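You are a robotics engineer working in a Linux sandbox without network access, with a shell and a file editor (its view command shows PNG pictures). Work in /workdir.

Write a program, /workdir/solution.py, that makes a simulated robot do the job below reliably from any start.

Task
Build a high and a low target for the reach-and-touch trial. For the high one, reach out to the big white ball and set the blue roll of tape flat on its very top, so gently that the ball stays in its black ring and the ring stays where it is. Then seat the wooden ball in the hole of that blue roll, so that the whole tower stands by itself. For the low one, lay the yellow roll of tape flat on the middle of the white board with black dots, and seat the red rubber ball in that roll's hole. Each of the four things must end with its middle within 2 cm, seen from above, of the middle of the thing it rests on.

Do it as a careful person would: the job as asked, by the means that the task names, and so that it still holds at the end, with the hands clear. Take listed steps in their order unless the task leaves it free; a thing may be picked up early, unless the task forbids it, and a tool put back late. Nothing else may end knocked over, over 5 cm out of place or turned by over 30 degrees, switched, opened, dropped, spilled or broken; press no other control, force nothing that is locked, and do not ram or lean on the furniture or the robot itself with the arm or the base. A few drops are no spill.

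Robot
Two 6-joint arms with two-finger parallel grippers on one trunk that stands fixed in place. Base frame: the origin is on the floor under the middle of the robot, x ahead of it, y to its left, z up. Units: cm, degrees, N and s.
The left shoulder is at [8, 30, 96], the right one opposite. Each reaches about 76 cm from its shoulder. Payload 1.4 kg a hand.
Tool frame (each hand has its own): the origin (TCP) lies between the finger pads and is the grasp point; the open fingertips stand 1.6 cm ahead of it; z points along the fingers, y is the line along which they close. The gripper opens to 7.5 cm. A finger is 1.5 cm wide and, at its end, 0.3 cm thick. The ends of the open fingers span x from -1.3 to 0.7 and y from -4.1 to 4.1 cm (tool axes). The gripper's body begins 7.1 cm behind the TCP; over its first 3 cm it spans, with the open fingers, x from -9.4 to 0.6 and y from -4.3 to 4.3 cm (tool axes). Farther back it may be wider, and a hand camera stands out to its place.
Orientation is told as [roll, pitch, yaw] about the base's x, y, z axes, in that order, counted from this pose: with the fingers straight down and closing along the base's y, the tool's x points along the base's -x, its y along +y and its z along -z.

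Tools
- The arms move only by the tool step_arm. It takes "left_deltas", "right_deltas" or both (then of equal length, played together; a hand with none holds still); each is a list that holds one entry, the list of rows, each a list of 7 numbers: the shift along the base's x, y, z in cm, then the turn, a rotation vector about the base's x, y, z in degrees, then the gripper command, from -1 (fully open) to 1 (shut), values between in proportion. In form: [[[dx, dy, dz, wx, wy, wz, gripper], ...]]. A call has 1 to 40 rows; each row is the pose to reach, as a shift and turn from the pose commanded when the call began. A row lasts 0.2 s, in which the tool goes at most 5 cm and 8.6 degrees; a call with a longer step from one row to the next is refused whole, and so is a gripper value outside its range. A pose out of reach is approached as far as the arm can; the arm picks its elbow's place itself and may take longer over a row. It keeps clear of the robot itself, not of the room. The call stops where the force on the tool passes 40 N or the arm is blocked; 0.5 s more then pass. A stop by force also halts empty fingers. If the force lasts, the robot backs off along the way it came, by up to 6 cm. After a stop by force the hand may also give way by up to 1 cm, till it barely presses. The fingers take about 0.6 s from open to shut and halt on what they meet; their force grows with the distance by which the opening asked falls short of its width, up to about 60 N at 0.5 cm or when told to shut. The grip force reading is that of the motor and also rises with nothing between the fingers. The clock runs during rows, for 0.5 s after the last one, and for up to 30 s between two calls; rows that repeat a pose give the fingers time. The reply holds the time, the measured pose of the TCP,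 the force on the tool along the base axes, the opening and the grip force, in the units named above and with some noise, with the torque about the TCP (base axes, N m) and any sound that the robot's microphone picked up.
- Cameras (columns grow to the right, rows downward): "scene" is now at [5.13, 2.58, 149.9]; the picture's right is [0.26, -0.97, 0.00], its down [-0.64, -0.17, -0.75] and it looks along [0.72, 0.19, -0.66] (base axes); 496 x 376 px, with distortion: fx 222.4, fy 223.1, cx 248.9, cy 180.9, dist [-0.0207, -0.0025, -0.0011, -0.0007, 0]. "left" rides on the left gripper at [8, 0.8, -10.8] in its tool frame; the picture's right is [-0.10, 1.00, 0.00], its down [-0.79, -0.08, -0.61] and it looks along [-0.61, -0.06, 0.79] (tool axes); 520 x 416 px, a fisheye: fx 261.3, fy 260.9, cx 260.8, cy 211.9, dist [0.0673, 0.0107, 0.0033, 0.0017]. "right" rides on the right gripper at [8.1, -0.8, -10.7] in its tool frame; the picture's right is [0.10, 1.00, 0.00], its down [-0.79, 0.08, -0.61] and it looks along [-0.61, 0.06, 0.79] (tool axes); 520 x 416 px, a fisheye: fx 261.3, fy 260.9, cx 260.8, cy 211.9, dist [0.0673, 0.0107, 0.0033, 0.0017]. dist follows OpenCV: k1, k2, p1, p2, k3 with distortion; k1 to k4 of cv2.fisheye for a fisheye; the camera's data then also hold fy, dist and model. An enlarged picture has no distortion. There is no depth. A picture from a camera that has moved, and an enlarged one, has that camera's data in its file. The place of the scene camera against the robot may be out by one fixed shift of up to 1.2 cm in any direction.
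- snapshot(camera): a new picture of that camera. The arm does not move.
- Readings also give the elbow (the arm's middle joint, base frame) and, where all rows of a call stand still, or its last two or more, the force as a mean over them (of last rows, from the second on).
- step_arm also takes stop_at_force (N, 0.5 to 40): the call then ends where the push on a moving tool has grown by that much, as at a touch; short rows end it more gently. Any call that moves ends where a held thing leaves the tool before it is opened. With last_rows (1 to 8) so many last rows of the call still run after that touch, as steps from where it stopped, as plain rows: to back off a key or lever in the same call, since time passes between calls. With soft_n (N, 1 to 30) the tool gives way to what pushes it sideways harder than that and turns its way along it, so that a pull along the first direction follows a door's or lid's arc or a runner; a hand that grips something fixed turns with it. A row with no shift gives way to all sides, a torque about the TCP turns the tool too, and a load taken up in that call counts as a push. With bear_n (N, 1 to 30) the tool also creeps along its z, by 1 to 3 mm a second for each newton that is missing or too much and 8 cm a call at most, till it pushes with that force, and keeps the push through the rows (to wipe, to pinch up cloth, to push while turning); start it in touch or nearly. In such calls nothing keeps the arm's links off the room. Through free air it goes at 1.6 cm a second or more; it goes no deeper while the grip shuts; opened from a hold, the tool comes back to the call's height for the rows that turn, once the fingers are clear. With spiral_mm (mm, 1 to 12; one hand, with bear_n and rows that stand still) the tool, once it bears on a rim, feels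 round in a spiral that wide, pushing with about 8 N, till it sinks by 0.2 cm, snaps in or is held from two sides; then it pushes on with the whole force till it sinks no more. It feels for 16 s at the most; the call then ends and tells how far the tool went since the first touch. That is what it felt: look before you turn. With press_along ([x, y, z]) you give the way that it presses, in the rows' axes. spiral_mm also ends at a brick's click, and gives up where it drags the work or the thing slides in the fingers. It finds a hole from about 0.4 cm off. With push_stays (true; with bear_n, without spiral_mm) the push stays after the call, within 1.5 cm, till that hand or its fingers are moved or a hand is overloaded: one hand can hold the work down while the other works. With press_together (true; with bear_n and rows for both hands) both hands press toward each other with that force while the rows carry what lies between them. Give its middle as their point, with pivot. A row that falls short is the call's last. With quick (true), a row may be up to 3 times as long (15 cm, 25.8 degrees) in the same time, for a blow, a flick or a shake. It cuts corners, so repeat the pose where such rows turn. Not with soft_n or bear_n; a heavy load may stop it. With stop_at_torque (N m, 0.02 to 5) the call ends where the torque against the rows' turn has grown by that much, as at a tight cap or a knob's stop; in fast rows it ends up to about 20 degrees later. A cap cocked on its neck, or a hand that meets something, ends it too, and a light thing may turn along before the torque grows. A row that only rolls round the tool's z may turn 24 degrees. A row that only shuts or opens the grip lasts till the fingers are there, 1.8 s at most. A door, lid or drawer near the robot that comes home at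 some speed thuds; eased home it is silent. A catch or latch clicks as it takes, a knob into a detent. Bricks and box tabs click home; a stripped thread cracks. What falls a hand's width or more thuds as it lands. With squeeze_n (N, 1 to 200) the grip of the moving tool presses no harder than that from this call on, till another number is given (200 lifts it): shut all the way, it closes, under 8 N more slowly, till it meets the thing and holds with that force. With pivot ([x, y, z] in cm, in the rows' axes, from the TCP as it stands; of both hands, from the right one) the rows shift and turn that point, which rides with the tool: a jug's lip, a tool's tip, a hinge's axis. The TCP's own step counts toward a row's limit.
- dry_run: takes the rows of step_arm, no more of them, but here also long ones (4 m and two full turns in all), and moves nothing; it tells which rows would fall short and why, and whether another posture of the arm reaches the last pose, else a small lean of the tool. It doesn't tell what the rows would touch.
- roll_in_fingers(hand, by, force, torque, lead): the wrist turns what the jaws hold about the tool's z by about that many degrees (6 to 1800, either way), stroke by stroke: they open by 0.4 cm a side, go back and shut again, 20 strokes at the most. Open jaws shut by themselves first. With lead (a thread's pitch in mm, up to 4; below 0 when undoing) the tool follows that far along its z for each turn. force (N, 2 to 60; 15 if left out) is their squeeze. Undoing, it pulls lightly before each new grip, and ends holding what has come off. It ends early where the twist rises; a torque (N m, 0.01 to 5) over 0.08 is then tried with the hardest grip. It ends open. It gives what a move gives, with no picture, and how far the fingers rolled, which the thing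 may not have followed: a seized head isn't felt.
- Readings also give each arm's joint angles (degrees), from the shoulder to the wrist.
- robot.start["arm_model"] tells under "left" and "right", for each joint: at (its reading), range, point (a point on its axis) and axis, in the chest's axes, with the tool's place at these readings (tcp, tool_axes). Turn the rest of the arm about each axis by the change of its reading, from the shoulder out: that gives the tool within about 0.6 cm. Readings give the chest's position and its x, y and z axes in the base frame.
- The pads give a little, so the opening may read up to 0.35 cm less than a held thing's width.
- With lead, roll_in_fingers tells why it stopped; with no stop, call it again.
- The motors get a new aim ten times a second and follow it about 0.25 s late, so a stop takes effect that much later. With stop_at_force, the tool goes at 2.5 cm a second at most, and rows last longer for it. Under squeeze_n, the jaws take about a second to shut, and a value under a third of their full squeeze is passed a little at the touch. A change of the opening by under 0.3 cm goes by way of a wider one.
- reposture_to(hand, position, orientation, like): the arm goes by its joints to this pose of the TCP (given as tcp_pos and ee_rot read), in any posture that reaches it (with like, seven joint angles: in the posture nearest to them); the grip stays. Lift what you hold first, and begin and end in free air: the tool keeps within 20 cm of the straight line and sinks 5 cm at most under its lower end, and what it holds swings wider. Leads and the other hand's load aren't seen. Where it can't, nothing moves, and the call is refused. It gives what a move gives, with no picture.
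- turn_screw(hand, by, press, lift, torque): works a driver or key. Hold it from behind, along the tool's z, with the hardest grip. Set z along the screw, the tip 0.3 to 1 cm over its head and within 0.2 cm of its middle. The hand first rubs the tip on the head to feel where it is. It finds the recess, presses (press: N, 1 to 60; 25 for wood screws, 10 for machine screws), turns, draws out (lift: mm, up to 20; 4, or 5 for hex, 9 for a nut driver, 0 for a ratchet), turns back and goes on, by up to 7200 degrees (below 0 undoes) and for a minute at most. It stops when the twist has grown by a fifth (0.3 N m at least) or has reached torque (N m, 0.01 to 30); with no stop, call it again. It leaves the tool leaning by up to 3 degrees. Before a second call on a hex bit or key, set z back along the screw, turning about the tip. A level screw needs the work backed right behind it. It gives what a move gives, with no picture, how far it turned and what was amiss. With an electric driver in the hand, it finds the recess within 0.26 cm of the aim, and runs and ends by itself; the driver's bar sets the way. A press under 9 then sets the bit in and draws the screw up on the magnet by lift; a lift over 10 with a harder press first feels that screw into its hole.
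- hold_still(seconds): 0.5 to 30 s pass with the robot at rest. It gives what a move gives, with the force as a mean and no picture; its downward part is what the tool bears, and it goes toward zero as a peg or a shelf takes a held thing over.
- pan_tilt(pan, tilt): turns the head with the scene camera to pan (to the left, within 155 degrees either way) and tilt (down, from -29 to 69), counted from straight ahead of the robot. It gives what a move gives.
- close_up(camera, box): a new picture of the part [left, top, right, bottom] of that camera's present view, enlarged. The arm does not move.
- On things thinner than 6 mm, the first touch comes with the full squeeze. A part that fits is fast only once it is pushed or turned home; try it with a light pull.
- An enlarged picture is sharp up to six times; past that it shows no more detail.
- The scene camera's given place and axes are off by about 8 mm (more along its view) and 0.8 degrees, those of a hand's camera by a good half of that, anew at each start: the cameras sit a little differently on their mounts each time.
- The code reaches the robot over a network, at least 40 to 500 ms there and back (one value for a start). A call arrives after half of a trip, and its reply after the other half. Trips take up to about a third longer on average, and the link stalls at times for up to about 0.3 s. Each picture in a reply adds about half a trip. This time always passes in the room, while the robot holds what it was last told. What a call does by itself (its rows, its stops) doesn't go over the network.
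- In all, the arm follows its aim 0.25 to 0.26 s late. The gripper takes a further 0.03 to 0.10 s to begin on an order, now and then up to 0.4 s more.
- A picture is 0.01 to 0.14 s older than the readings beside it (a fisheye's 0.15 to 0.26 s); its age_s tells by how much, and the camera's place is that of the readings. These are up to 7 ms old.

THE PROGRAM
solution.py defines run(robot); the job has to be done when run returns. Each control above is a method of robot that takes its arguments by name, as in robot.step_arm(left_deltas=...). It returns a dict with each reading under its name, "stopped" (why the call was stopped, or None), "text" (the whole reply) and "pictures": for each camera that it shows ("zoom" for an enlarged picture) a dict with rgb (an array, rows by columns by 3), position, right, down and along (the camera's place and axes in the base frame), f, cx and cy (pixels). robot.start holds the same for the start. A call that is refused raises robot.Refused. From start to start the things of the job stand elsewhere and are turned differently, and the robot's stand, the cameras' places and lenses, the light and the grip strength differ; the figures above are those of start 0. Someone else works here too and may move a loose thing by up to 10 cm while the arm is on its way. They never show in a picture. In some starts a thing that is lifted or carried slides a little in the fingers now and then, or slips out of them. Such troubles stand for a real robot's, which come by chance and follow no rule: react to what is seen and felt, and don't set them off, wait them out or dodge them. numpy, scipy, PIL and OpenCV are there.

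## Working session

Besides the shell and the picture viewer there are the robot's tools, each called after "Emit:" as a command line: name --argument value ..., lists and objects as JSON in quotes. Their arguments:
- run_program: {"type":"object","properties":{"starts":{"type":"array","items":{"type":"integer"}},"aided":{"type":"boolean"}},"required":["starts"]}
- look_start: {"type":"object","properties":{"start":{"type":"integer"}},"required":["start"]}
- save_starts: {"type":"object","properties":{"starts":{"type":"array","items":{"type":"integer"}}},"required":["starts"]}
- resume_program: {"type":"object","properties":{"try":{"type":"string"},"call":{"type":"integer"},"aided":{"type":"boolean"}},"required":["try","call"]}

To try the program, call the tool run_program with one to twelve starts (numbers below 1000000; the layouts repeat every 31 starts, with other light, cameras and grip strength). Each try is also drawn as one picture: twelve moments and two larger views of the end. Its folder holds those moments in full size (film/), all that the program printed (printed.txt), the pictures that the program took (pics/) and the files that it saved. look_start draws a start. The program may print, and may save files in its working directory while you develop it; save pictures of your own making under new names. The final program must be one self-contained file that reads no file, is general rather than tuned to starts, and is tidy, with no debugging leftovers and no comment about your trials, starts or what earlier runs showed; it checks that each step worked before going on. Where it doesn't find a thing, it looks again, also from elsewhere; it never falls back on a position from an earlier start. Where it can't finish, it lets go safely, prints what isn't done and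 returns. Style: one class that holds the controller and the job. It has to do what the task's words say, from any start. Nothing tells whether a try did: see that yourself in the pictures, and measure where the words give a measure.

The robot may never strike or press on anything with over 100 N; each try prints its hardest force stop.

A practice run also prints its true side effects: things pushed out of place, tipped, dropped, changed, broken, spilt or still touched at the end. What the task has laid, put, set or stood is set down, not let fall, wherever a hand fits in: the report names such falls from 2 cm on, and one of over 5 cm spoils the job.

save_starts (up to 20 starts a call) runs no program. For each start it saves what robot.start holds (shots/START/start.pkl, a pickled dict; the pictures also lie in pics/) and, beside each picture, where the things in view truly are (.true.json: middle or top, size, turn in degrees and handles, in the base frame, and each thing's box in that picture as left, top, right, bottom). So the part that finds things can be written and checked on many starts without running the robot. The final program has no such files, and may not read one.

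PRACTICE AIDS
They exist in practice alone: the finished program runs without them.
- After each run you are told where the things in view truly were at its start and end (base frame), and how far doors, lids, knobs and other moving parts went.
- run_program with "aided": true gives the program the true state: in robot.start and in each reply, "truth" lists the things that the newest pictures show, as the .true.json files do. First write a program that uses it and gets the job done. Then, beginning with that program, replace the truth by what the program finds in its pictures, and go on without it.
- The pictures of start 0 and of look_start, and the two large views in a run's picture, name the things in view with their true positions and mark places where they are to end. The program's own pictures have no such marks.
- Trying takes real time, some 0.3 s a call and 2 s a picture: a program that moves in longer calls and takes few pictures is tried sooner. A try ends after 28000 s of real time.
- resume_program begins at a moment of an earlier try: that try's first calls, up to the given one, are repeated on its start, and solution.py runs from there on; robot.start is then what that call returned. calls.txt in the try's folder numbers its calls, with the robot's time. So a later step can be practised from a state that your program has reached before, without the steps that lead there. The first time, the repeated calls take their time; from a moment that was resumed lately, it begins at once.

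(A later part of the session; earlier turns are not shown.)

Emit:
run_program --starts '[224,225,226,227,228,229,230]'

```text
start 224: the program ran to its end; ended at 361 s after 189 calls; force stops 0; side effects: none; picture: runs/027_start224/film.png
truly, at the start (base frame, cm): insulating tape middle [63.5, -12.2, 85.9], turned 10.0 degrees; white ball middle [71.0, -22.0, 90.2], turned -90.0 degrees; wooden ball middle [45.0, -7.0, 87.5], turned -90.0 degrees; insulating tape middle [54.3, 15.9, 85.9], turned -22.0 degrees; dot calibration board middle [54.0, 3.0, 85.3], turned -90.0 degrees; red ball middle [42.0, 20.0, 88.0], turned -90.0 degrees; turntable switch middle [62.2, 37.0, 90.5], turned to -25.0 degrees (shut -25.0, open 25.0); speed dial middle [62.8, 22.0, 91.0], turned to -50.0 degrees (shut -50.0, open 50.0); touch probe middle [46.0, 53.9, 86.0], turned -90.0 degrees; rubber ball ring middle [71.0, -22.0, 85.7], turned -90.0 degrees; touch meter switch middle [63.3, 7.8, 91.0], turned to 25.0 degrees (shut -25.0, open 25.0); zero button middle [62.9, -1.5, 90.9], slid to -0.0 (shut 0.0, open 0.4); turntable platter middle [77.5, 28.2, 90.6], turned to 0.0 degrees (shut 0.0, open 360.0); reset button middle [73.0, 48.5, 89.9], slid to -0.0 (shut 0.0, open 0.4); roll timer switch middle [72.3, 55.5, 90.0], turned to -25.0 degrees (shut -25.0, open 25.0)
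truly, at the end (base frame, cm): insulating tape middle [71.0, -21.7, 95.9], turned -5.0 degrees; white ball middle [71.0, -22.0, 90.2], turned -90.0 degrees; wooden ball middle [71.0, -21.5, 98.6], turned -111.0 degrees; insulating tape middle [53.9, 3.0, 86.5], turned -67.0 degrees; dot calibration board middle [54.0, 3.0, 85.3], turned -90.0 degrees; red ball middle [53.9, 3.0, 89.9], turned -104.0 degrees; touch probe middle [46.0, 53.9, 86.0], turned -90.0 degrees; turntable switch middle [62.2, 37.0, 90.5], turned to -25.0 degrees (shut -25.0, open 25.0); speed dial middle [62.8, 22.0, 91.0], turned to -50.0 degrees (shut -50.0, open 50.0); reset button middle [73.0, 48.5, 89.9], slid to -0.0 (shut 0.0, open 0.4); roll timer switch middle [72.3, 55.5, 90.0], turned to -25.0 degrees (shut -25.0, open 25.0); rubber ball ring middle [71.0, -22.0, 85.7], turned -90.0 degrees
truly, parts that move: turntable switch turns from -25 (shut) to 25 (open) degrees: -25 at the start, -25 to -25 on the way, -25 at the end; speed dial turns from -50 (shut) to 50 (open) degrees: -50 at the start, -50 to -50 on the way, -50 at the end; touch meter switch turns from -25 (shut) to 25 (open) degrees: 25 at the start, 25 to 25 on the way, 25 at the end; zero button slides from 0 (shut) to 4 (open) mm: -0 at the start, -0 to -0 on the way, -0 at the end; turntable platter turns from 0 (shut) to 360 (open) degrees: 0 at the start, 0 to 0 on the way, 0 at the end; reset button slides from 0 (shut) to 4 (open) mm: -0 at the start, -0 to -0 on the way, -0 at the end; roll timer switch turns from -25 (shut) to 25 (open) degrees: -25 at the start, -25 to -25 on the way, -25 at the end; touch meter cup slides from -1 (shut) to 6 (open) mm: 0 at the start, 0 to 0 on the way, 0 at the end

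start 225: the program ran to its end; ended at 270 s after 140 calls; force stops 0; side effects: none; picture: runs/027_start225/film.png
truly, at the start (base frame, cm): insulating tape middle [43.7, -14.5, 85.9], turned 88.0 degrees; white ball middle [66.0, -17.0, 90.2], turned -90.0 degrees; wooden ball middle [40.0, -2.0, 87.5], turned -90.0 degrees; insulating tape middle [38.5, 13.6, 85.9], turned 6.0 degrees; dot calibration board middle [49.0, 8.0, 85.3], turned -90.0 degrees; red ball middle [37.0, 25.0, 88.0], turned -90.0 degrees; speed dial middle [57.8, 27.0, 91.0], turned to -50.0 degrees (shut -50.0, open 50.0); turntable switch middle [57.2, 42.0, 90.5], turned to -25.0 degrees (shut -25.0, open 25.0); rubber ball ring middle [66.0, -17.0, 85.7], turned -90.0 degrees; touch meter switch middle [58.3, 12.8, 91.0], turned to 25.0 degrees (shut -25.0, open 25.0); touch probe middle [41.0, 58.9, 86.0], turned -90.0 degrees; zero button middle [57.9, 3.5, 90.9], slid to -0.0 (shut 0.0, open 0.4); turntable platter middle [72.5, 33.2, 90.6], turned to 0.0 degrees (shut 0.0, open 360.0); reset button middle [68.0, 53.5, 89.9], slid to -0.0 (shut 0.0, open 0.4)
truly, at the end (base frame, cm): insulating tape middle [65.7, -16.9, 95.9], turned 84.0 degrees; white ball middle [66.0, -17.0, 90.2], turned -90.0 degrees; wooden ball middle [65.5, -16.8, 98.6], turned -112.0 degrees; insulating tape middle [48.9, 8.1, 86.5], turned 6.0 degrees; dot calibration board middle [49.0, 8.0, 85.3], turned -90.0 degrees; red ball middle [48.9, 8.1, 89.9], turned -112.0 degrees; touch probe middle [41.0, 58.9, 86.0], turned -90.0 degrees; speed dial middle [57.8, 27.0, 91.0], turned to -50.0 degrees (shut -50.0, open 50.0); reset button middle [68.0, 53.5, 89.9],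 slid to -0.0 (shut 0.0, open 0.4); touch meter switch middle [58.3, 12.8, 91.0], turned to 25.0 degrees (shut -25.0, open 25.0); turntable platter middle [72.5, 33.2, 90.6], turned to 0.0 degrees (shut 0.0, open 360.0); rubber ball ring middle [66.0, -17.0, 85.7], turned -90.0 degrees
truly, parts that move: speed dial turns from -50 (shut) to 50 (open) degrees: -50 at the start, -50 to -50 on the way, -50 at the end; turntable switch turns from -25 (shut) to 25 (open) degrees: -25 at the start, -25 to -25 on the way, -25 at the end; touch meter switch turns from -25 (shut) to 25 (open) degrees: 25 at the start, 25 to 25 on the way, 25 at the end; zero button slides from 0 (shut) to 4 (open) mm: -0 at the start, -0 to -0 on the way, -0 at the end; turntable platter turns from 0 (shut) to 360 (open) degrees: 0 at the start, 0 to 0 on the way, 0 at the end; reset button slides from 0 (shut) to 4 (open) mm: -0 at the start, -0 to -0 on the way, -0 at the end; roll timer switch turns from -25 (shut) to 25 (open) degrees: -25 at the start, -25 to -25 on the way, -25 at the end; touch meter cup slides from -1 (shut) to 6 (open) mm: 0 at the start, 0 to 0 on the way, 0 at the end

start 226: the program ran to its end; ended at 242 s after 141 calls; force stops 0; side effects: none; picture: runs/027_start226/film.png
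truly, at the start (base frame, cm): insulating tape middle [55.9, -12.1, 85.9], turned 85.0 degrees; white ball middle [66.0, -22.0, 90.2], turned -90.0 degrees; wooden ball middle [40.0, -7.0, 87.5], turned -90.0 degrees; insulating tape middle [52.3, 16.6, 85.9], turned -169.0 degrees; dot calibration board middle [49.0, 3.0, 85.3], turned -90.0 degrees; red ball middle [37.0, 20.0, 88.0], turned -90.0 degrees; speed dial middle [57.8, 22.0, 91.0], turned to -50.0 degrees (shut -50.0, open 50.0); rubber ball ring middle [66.0, -22.0, 85.7], turned -90.0 degrees; touch probe middle [41.0, 53.9, 86.0], turned -90.0 degrees; touch meter switch middle [58.3, 7.8, 91.0], turned to 25.0 degrees (shut -25.0, open 25.0); turntable platter middle [72.5, 28.2, 90.6], turned to 0.0 degrees (shut 0.0, open 360.0); reset button middle [68.0, 48.5, 89.9], slid to -0.0 (shut 0.0, open 0.4); zero button middle [57.9, -1.5, 90.9], slid to -0.0 (shut 0.0, open 0.4); roll timer switch middle [67.3, 55.5, 90.0], turned to -25.0 degrees (shut -25.0, open 25.0); touch meter cup middle [71.0, 3.0, 92.0], slid to 0.0 (shut -0.1, open 0.6)
truly, at the end (base frame, cm): insulating tape middle [66.1, -22.1, 95.9], turned 83.0 degrees; white ball middle [66.0, -22.0, 90.2], turned -90.0 degrees; wooden ball middle [66.2, -22.1, 98.6], turned -110.0 degrees; insulating tape middle [44.1, 4.6, 86.5], turned 146.0 degrees; dot calibration board middle [44.2, 4.5, 85.3], turned -91.0 degrees; red ball middle [44.1, 4.6, 89.9], turned -105.0 degrees; touch probe middle [41.0, 53.9, 86.0], turned -90.0 degrees; turntable switch middle [57.2, 37.0, 90.5], turned to -25.0 degrees (shut -25.0, open 25.0); speed dial middle [57.8, 22.0, 91.0], turned to -50.0 degrees (shut -50.0, open 50.0); reset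 button middle [68.0, 48.5, 89.9], slid to -0.0 (shut 0.0, open 0.4); turntable platter middle [72.5, 28.2, 90.6], turned to 0.0 degrees (shut 0.0, open 360.0); rubber ball ring middle [66.0, -22.0, 85.7], turned -90.0 degrees; touch meter switch middle [58.3, 7.8, 91.0], turned to 25.0 degrees (shut -25.0, open 25.0); blue ball middle [60.2, 77.5, 88.2], turned -90.0 degrees
truly, parts that move: speed dial turns from -50 (shut) to 50 (open) degrees: -50 at the start, -50 to -50 on the way, -50 at the end; touch meter switch turns from -25 (shut) to 25 (open) degrees: 25 at the start, 25 to 25 on the way, 25 at the end; turntable platter turns from 0 (shut) to 360 (open) degrees: 0 at the start, 0 to 0 on the way, 0 at the end; reset button slides from 0 (shut) to 4 (open) mm: -0 at the start, -0 to -0 on the way, -0 at the end; zero button slides from 0 (shut) to 4 (open) mm: -0 at the start, -0 to -0 on the way, -0 at the end; roll timer switch turns from -25 (shut) to 25 (open) degrees: -25 at the start, -25 to -25 on the way, -25 at the end; touch meter cup slides from -1 (shut) to 6 (open) mm: 0 at the start, 0 to 0 on the way, 0 at the end; turntable switch turns from -25 (shut) to 25 (open) degrees: -25 at the start, -25 to -25 on the way, -25 at the end

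start 227: the program ran to its end; ended at 313 s after 145 calls; force stops 0; side effects: none; picture: runs/027_start227/film.png
truly, at the start (base frame, cm): insulating tape middle [55.4, -16.1, 85.9], turned -107.0 degrees; white ball middle [71.0, -22.0, 90.2], turned -90.0 degrees; wooden ball middle [45.0, -7.0, 87.5], turned -90.0 degrees; insulating tape middle [54.8, 16.9, 85.9], turned 114.0 degrees; dot calibration board middle [54.0, 3.0, 85.3], turned -90.0 degrees; red ball middle [42.0, 20.0, 88.0], turned -90.0 degrees; turntable switch middle [62.2, 37.0, 90.5], turned to -25.0 degrees (shut -25.0, open 25.0); speed dial middle [62.8, 22.0, 91.0], turned to -50.0 degrees (shut -50.0, open 50.0); touch probe middle [46.0, 53.9, 86.0], turned -90.0 degrees; rubber ball ring middle [71.0, -22.0, 85.7], turned -90.0 degrees; touch meter switch middle [63.3, 7.8, 91.0], turned to 25.0 degrees (shut -25.0, open 25.0); zero button middle [62.9, -1.5, 90.9], slid to -0.0 (shut 0.0, open 0.4); turntable platter middle [77.5, 28.2, 90.6], turned to 0.0 degrees (shut 0.0, open 360.0); reset button middle [73.0, 48.5, 89.9], slid to -0.0 (shut 0.0, open 0.4); roll timer switch middle [72.3, 55.5, 90.0], turned to -25.0 degrees (shut -25.0, open 25.0)
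truly, at the end (base frame, cm): insulating tape middle [70.9, -21.8, 95.9], turned -137.0 degrees; white ball middle [71.0, -22.0, 90.2], turned -90.0 degrees; wooden ball middle [70.8, -21.7, 98.6], turned -117.0 degrees; insulating tape middle [54.0, 2.9, 86.5], turned 73.0 degrees; dot calibration board middle [54.0, 3.0, 85.3], turned -90.0 degrees; red ball middle [54.0, 2.9, 89.9], turned -105.0 degrees; touch probe middle [46.0, 53.9, 86.0], turned -90.0 degrees; speed dial middle [62.8, 22.0, 91.0], turned to -50.0 degrees (shut -50.0, open 50.0); reset button middle [73.0, 48.5, 89.9], slid to -0.0 (shut 0.0, open 0.4)
truly, parts that move: turntable switch turns from -25 (shut) to 25 (open) degrees: -25 at the start, -25 to -25 on the way, -25 at the end; speed dial turns from -50 (shut) to 50 (open) degrees: -50 at the start, -50 to -50 on the way, -50 at the end; touch meter switch turns from -25 (shut) to 25 (open) degrees: 25 at the start, 25 to 25 on the way, 25 at the end; zero button slides from 0 (shut) to 4 (open) mm: -0 at the start, -0 to -0 on the way, -0 at the end; turntable platter turns from 0 (shut) to 360 (open) degrees: 0 at the start, 0 to 0 on the way, 0 at the end; reset button slides from 0 (shut) to 4 (open) mm: -0 at the start, -0 to -0 on the way, -0 at the end; roll timer switch turns from -25 (shut) to 25 (open) degrees: -25 at the start, -25 to -25 on the way, -25 at the end; touch meter cup slides from -1 (shut) to 6 (open) mm: 0 at the start, 0 to 0 on the way, 0 at the end

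start 228: the program ran to its end; ended at 258 s after 140 calls; force stops 0; side effects: none; picture: runs/027_start228/film.png
truly, at the start (base frame, cm): insulating tape middle [56.5, -20.4, 85.9], turned 149.0 degrees; white ball middle [71.0, -22.0, 90.2], turned -90.0 degrees; wooden ball middle [45.0, -7.0, 87.5], turned -90.0 degrees; insulating tape middle [50.5, 24.1, 85.9], turned -92.0 degrees; dot calibration board middle [54.0, 3.0, 85.3], turned -90.0 degrees; red ball middle [42.0, 20.0, 88.0], turned -90.0 degrees; speed dial middle [62.8, 22.0, 91.0], turned to -50.0 degrees (shut -50.0, open 50.0); touch probe middle [46.0, 53.9, 86.0], turned -90.0 degrees; touch meter switch middle [63.3, 7.8, 91.0], turned to 25.0 degrees (shut -25.0, open 25.0); rubber ball ring middle [71.0, -22.0, 85.7], turned -90.0 degrees; zero button middle [62.9, -1.5, 90.9], slid to -0.0 (shut 0.0, open 0.4); turntable platter middle [77.5, 28.2, 90.6], turned to 0.0 degrees (shut 0.0, open 360.0); reset button middle [73.0, 48.5, 89.9], slid to -0.0 (shut 0.0, open 0.4); roll timer switch middle [72.3, 55.5, 90.0], turned to -25.0 degrees (shut -25.0, open 25.0)
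truly, at the end (base frame, cm): insulating tape middle [71.0, -22.1, 95.9], turned 141.0 degrees; white ball middle [71.0, -22.0, 90.2], turned -90.0 degrees; wooden ball middle [70.9, -22.1, 98.6], turned -109.0 degrees; insulating tape middle [51.5, 9.5, 86.5], turned -114.0 degrees; dot calibration board middle [51.7, 9.6, 85.3], turned -90.0 degrees; red ball middle [51.5, 9.5, 89.9], turned -98.0 degrees; touch probe middle [46.0, 53.9, 86.0], turned -90.0 degrees; turntable switch middle [62.2, 37.0, 90.5], turned to -25.0 degrees (shut -25.0, open 25.0); speed dial middle [62.8, 22.0, 91.0], turned to -50.0 degrees (shut -50.0, open 50.0); reset button middle [73.0, 48.5, 89.9], slid to -0.0 (shut 0.0, open 0.4); roll timer switch middle [72.3, 55.5, 90.0], turned to -25.0 degrees (shut -25.0, open 25.0)
truly, parts that move: speed dial turns from -50 (shut) to 50 (open) degrees: -50 at the start, -50 to -50 on the way, -50 at the end; touch meter switch turns from -25 (shut) to 25 (open) degrees: 25 at the start, 25 to 25 on the way, 25 at the end; zero button slides from 0 (shut) to 4 (open) mm: -0 at the start, -0 to -0 on the way, -0 at the end; turntable platter turns from 0 (shut) to 360 (open) degrees: 0 at the start, 0 to 0 on the way, 0 at the end; reset button slides from 0 (shut) to 4 (open) mm: -0 at the start, -0 to -0 on the way, -0 at the end; roll timer switch turns from -25 (shut) to 25 (open) degrees: -25 at the start, -25 to -25 on the way, -25 at the end; turntable switch turns from -25 (shut) to 25 (open) degrees: -25 at the start, -25 to -25 on the way, -25 at the end; touch meter cup slides from -1 (shut) to 6 (open) mm: 0 at the start, 0 to 0 on the way, 0 at the end

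start 229: the program ran to its end; ended at 247 s after 135 calls; force stops 0; side effects: none; picture: runs/027_start229/film.png
truly, at the start (base frame, cm): insulating tape middle [48.4, -12.5, 85.9], turned -108.0 degrees; white ball middle [66.0, -17.0, 90.2], turned -90.0 degrees; wooden ball middle [40.0, -2.0, 87.5], turned -90.0 degrees; insulating tape middle [49.8, 21.1, 85.9], turned -92.0 degrees; dot calibration board middle [49.0, 8.0, 85.3], turned -90.0 degrees; red ball middle [37.0, 25.0, 88.0], turned -90.0 degrees; speed dial middle [57.8, 27.0, 91.0], turned to -50.0 degrees (shut -50.0, open 50.0); turntable switch middle [57.2, 42.0, 90.5], turned to -25.0 degrees (shut -25.0, open 25.0); rubber ball ring middle [66.0, -17.0, 85.7], turned -90.0 degrees; touch meter switch middle [58.3, 12.8, 91.0], turned to 25.0 degrees (shut -25.0, open 25.0); touch probe middle [41.0, 58.9, 86.0], turned -90.0 degrees; zero button middle [57.9, 3.5, 90.9], slid to -0.0 (shut 0.0, open 0.4); turntable platter middle [72.5, 33.2, 90.6], turned to 0.0 degrees (shut 0.0, open 360.0); reset button middle [68.0, 53.5, 89.9], slid to -0.0 (shut 0.0, open 0.4)
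truly, at the end (base frame, cm): insulating tape middle [65.9, -17.0, 95.9], turned -117.0 degrees; white ball middle [66.0, -17.0, 90.2], turned -90.0 degrees; wooden ball middle [65.8, -17.0, 98.6], turned -111.0 degrees; insulating tape middle [48.9, 8.0, 86.5], turned -122.0 degrees; dot calibration board middle [49.0, 8.0, 85.3], turned -90.0 degrees; red ball middle [48.9, 8.0, 89.9], turned -113.0 degrees; touch probe middle [41.0, 58.9, 86.0], turned -90.0 degrees; speed dial middle [57.8, 27.0, 91.0], turned to -50.0 degrees (shut -50.0, open 50.0); reset button middle [68.0, 53.5, 89.9], slid to -0.0 (shut 0.0, open 0.4); touch meter switch middle [58.3, 12.8, 91.0], turned to 25.0 degrees (shut -25.0, open 25.0); turntable platter middle [72.5, 33.2, 90.6], turned to 0.0 degrees (shut 0.0, open 360.0); rubber ball ring middle [66.0, -17.0, 85.7], turned -90.0 degrees
truly, parts that move: speed dial turns from -50 (shut) to 50 (open) degrees: -50 at the start, -50 to -50 on the way, -50 at the end; turntable switch turns from -25 (shut) to 25 (open) degrees: -25 at the start, -25 to -25 on the way, -25 at the end; touch meter switch turns from -25 (shut) to 25 (open) degrees: 25 at the start, 25 to 25 on the way, 25 at the end; zero button slides from 0 (shut) to 4 (open) mm: -0 at the start, -0 to -0 on the way, -0 at the end; turntable platter turns from 0 (shut) to 360 (open) degrees: 0 at the start, 0 to 0 on the way, 0 at the end; reset button slides from 0 (shut) to 4 (open) mm: -0 at the start, -0 to -0 on the way, -0 at the end; roll timer switch turns from -25 (shut) to 25 (open) degrees: -25 at the start, -25 to -25 on the way, -25 at the end; touch meter cup slides from -1 (shut) to 6 (open) mm: 0 at the start, 0 to 0 on the way, 0 at the end

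start 230: the program ran to its end; ended at 310 s after 164 calls; force stops 0; side effects: none; picture: runs/027_start230/film.png
truly, at the start (base frame, cm): insulating tape middle [61.5, -5.7, 85.9], turned -68.0 degrees; white ball middle [66.0, -17.0, 90.2], turned -90.0 degrees; wooden ball middle [40.0, -2.0, 87.5], turned -90.0 degrees; insulating tape middle [49.2, 21.9, 85.9], turned 56.0 degrees; dot calibration board middle [49.0, 8.0, 85.3], turned -90.0 degrees; red ball middle [37.0, 25.0, 88.0], turned -90.0 degrees; speed dial middle [57.8, 27.0, 91.0], turned to -50.0 degrees (shut -50.0, open 50.0); turntable switch middle [57.2, 42.0, 90.5], turned to -25.0 degrees (shut -25.0, open 25.0); rubber ball ring middle [66.0, -17.0, 85.7], turned -90.0 degrees; touch meter switch middle [58.3, 12.8, 91.0], turned to 25.0 degrees (shut -25.0, open 25.0); touch probe middle [41.0, 58.9, 86.0], turned -90.0 degrees; zero button middle [57.9, 3.5, 90.9], slid to -0.0 (shut 0.0, open 0.4); turntable platter middle [72.5, 33.2, 90.6], turned to 0.0 degrees (shut 0.0, open 360.0); reset button middle [68.0, 53.5, 89.9], slid to -0.0 (shut 0.0, open 0.4)
truly, at the end (base frame, cm): insulating tape middle [66.1, -17.1, 95.9], turned -98.0 degrees; white ball middle [66.0, -17.0, 90.2], turned -90.0 degrees; wooden ball middle [66.2, -17.2, 98.6], turned -109.0 degrees; insulating tape middle [45.3, 9.3, 86.5], turned 12.0 degrees; dot calibration board middle [45.2, 9.3, 85.3], turned -90.0 degrees; red ball middle [45.3, 9.3, 89.9], turned -112.0 degrees; touch probe middle [41.0, 58.9, 86.0], turned -90.0 degrees; speed dial middle [57.8, 27.0, 91.0], turned to -50.0 degrees (shut -50.0, open 50.0); reset button middle [68.0, 53.5, 89.9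], slid to -0.0 (shut 0.0, open 0.4); roll timer switch middle [67.3, 60.5, 90.0], turned to -25.0 degrees (shut -25.0, open 25.0); touch meter switch middle [58.3, 12.8, 91.0], turned to 25.0 degrees (shut -25.0, open 25.0); turntable platter middle [72.5, 33.2, 90.6], turned to 0.0 degrees (shut 0.0, open 360.0)
truly, parts that move: speed dial turns from -50 (shut) to 50 (open) degrees: -50 at the start, -50 to -50 on the way, -50 at the end; turntable switch turns from -25 (shut) to 25 (open) degrees: -25 at the start, -25 to -25 on the way, -25 at the end; touch meter switch turns from -25 (shut) to 25 (open) degrees: 25 at the start, 25 to 25 on the way, 25 at the end; zero button slides from 0 (shut) to 4 (open) mm: -0 at the start, -0 to -0 on the way, -0 at the end; turntable platter turns from 0 (shut) to 360 (open) degrees: 0 at the start, 0 to 0 on the way, 0 at the end; reset button slides from 0 (shut) to 4 (open) mm: -0 at the start, -0 to -0 on the way, -0 at the end; roll timer switch turns from -25 (shut) to 25 (open) degrees: -25 at the start, -25 to -25 on the way, -25 at the end; touch meter cup slides from -1 (shut) to 6 (open) mm: 0 at the start, 0 to 0 on the way, 0 at the end
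```

```bash
cd /workdir && ls runs/026_start212 && for d in runs/026*; do echo "$d: $(cat $d/printed.txt | tr '\n' '|')"; done
```

```text
calls.txt
film
film.png
pics
printed.txt
solution.py
runs/026_start212: 
runs/026_start213: 
runs/026_start214: 
runs/026_start215: 
runs/026_start216: 
runs/026_start217: Trouble: the blue roll slipped out of the fingers.|
runs/026_start218: 
runs/026_start219: Trouble: the blue roll slipped out of the fingers.|
runs/026_start220: 
runs/026_start221: 
runs/026_start222: 
runs/026_start223: 
```

View /workdir/runs/026_start221/film.png

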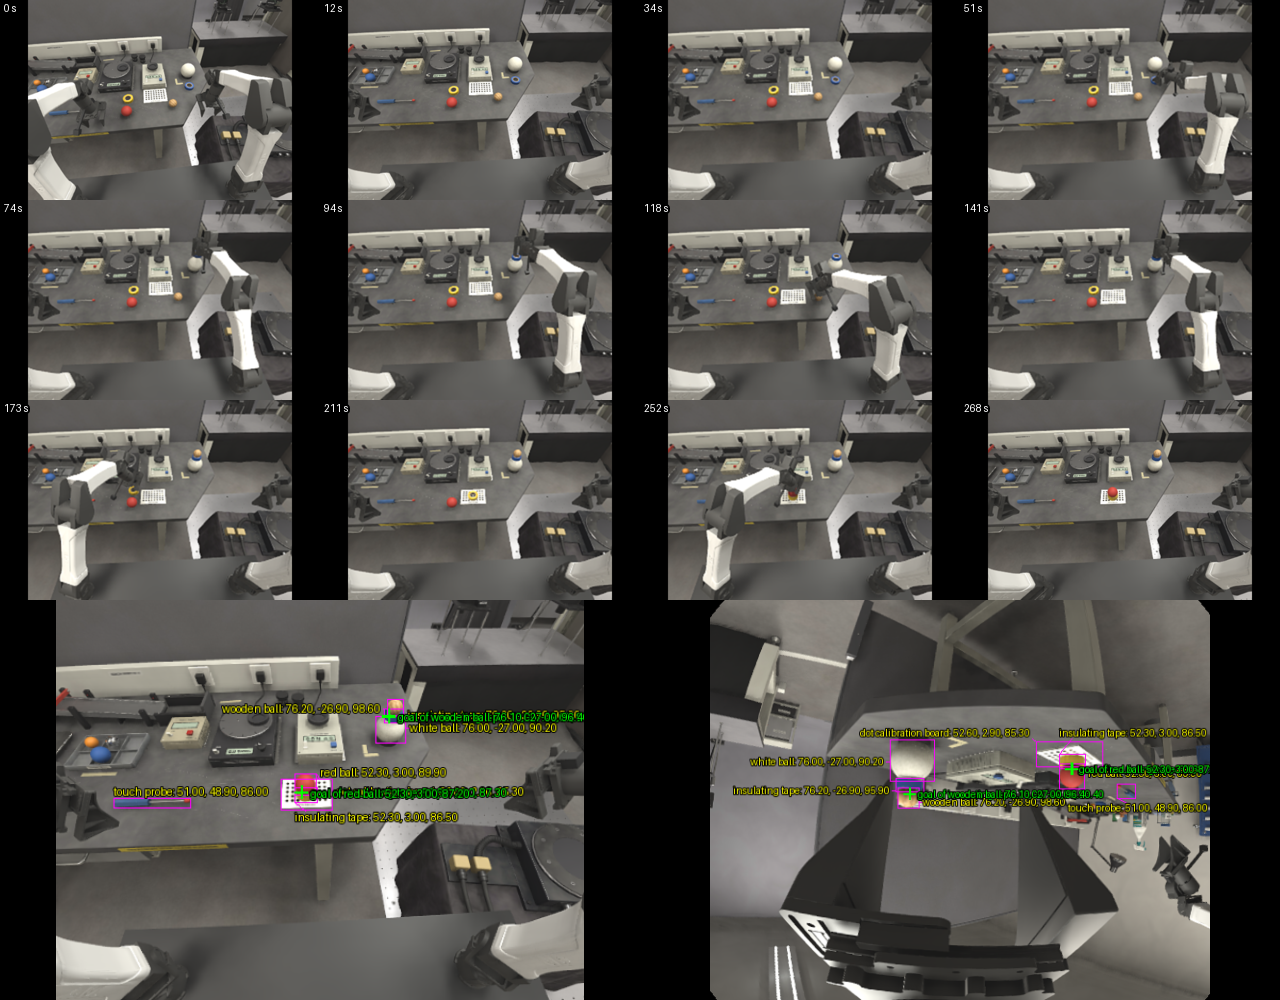

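```bash
cd /workdir && for d in runs/024* runs/026* runs/027*; do s=$(cat $d/printed.txt | tr '\n' '|'); [ -n "$s" ] && echo "$d: $s"; done; echo; md5sum solution.py runs/024*/solution.py runs/026*/solution.py runs/027*/solution.py | cut -c1-32 | sort | uniq -c; echo; head -5 runs/027_start224/calls.txt; grep -il -E "thud|stopped|blocked" runs/024*/calls.txt runs/026*/calls.txt runs/027*/calls.txt; grep -n -E "open\(|pickle|truth|imwrite|\.save" solution.py; python3 -m py_compile solution.py && echo compiles
```

```text
runs/024_start200: Trouble: the yellow roll slipped out of the fingers.|
runs/024_start202: Trouble: the blue roll slipped out of the fingers.|Trouble: the blue roll slipped out of the fingers.|
runs/024_start204: Trouble: the yellow roll slipped out of the fingers.|
runs/024_start205: Trouble: the right hand does not get to its aim.|
runs/024_start211: Trouble: the blue roll slipped out of the fingers.|
runs/026_start217: Trouble: the blue roll slipped out of the fingers.|
runs/026_start219: Trouble: the blue roll slipped out of the fingers.|

     32 dbe6f117d62b9fe81bd45b7cc02aa44b

1 5.6 s step_arm
2 11.3 s step_arm
3 12.7 s pan_tilt
4 13.0 s snapshot
5 13.5 s close_up
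compiles
```

View /workdir/runs/027_start224/film.png

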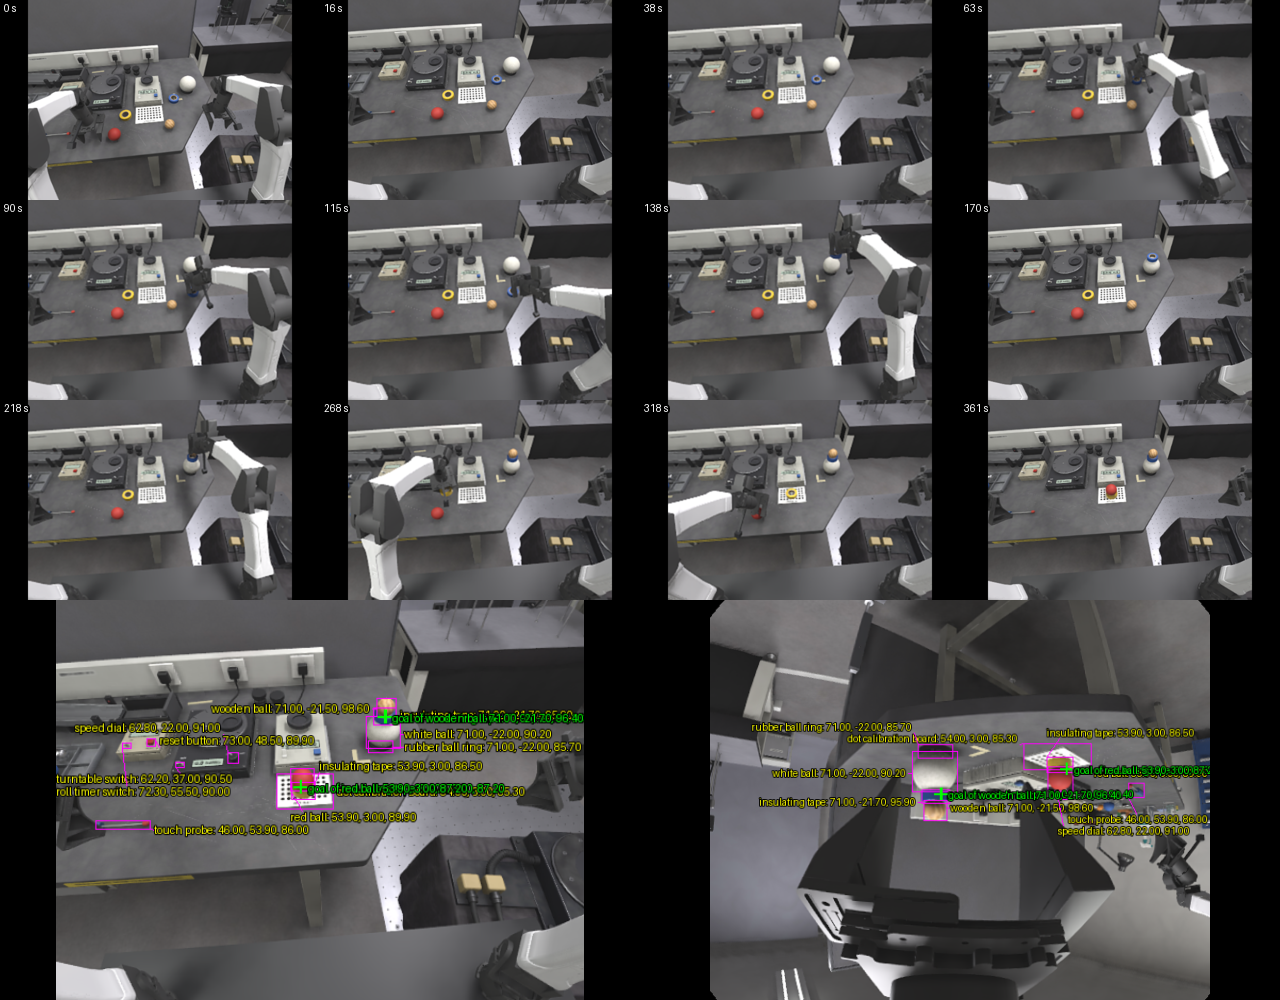

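View /workdir/runs/026_start212/film.png

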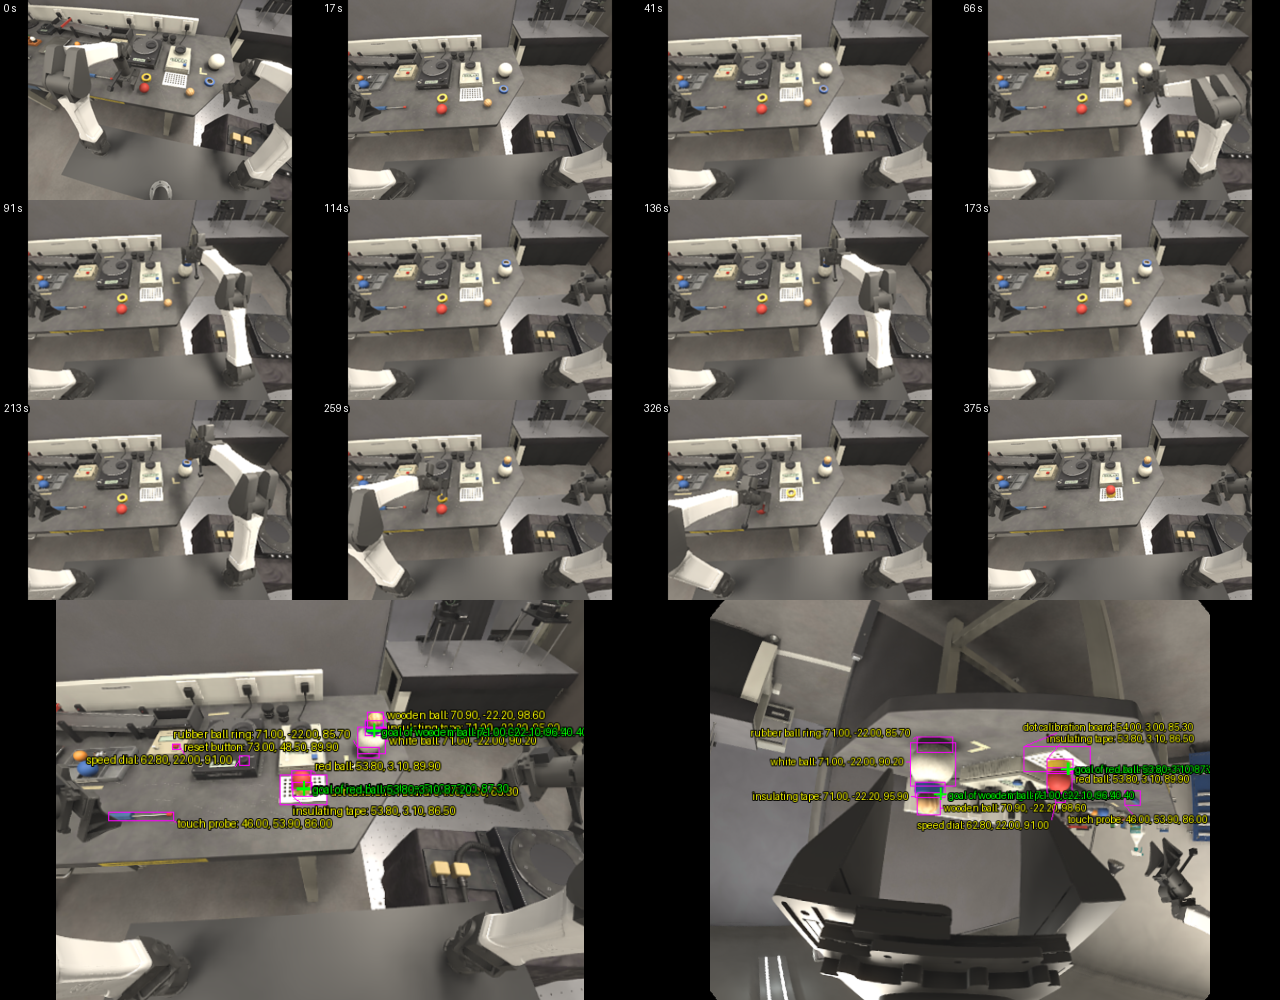

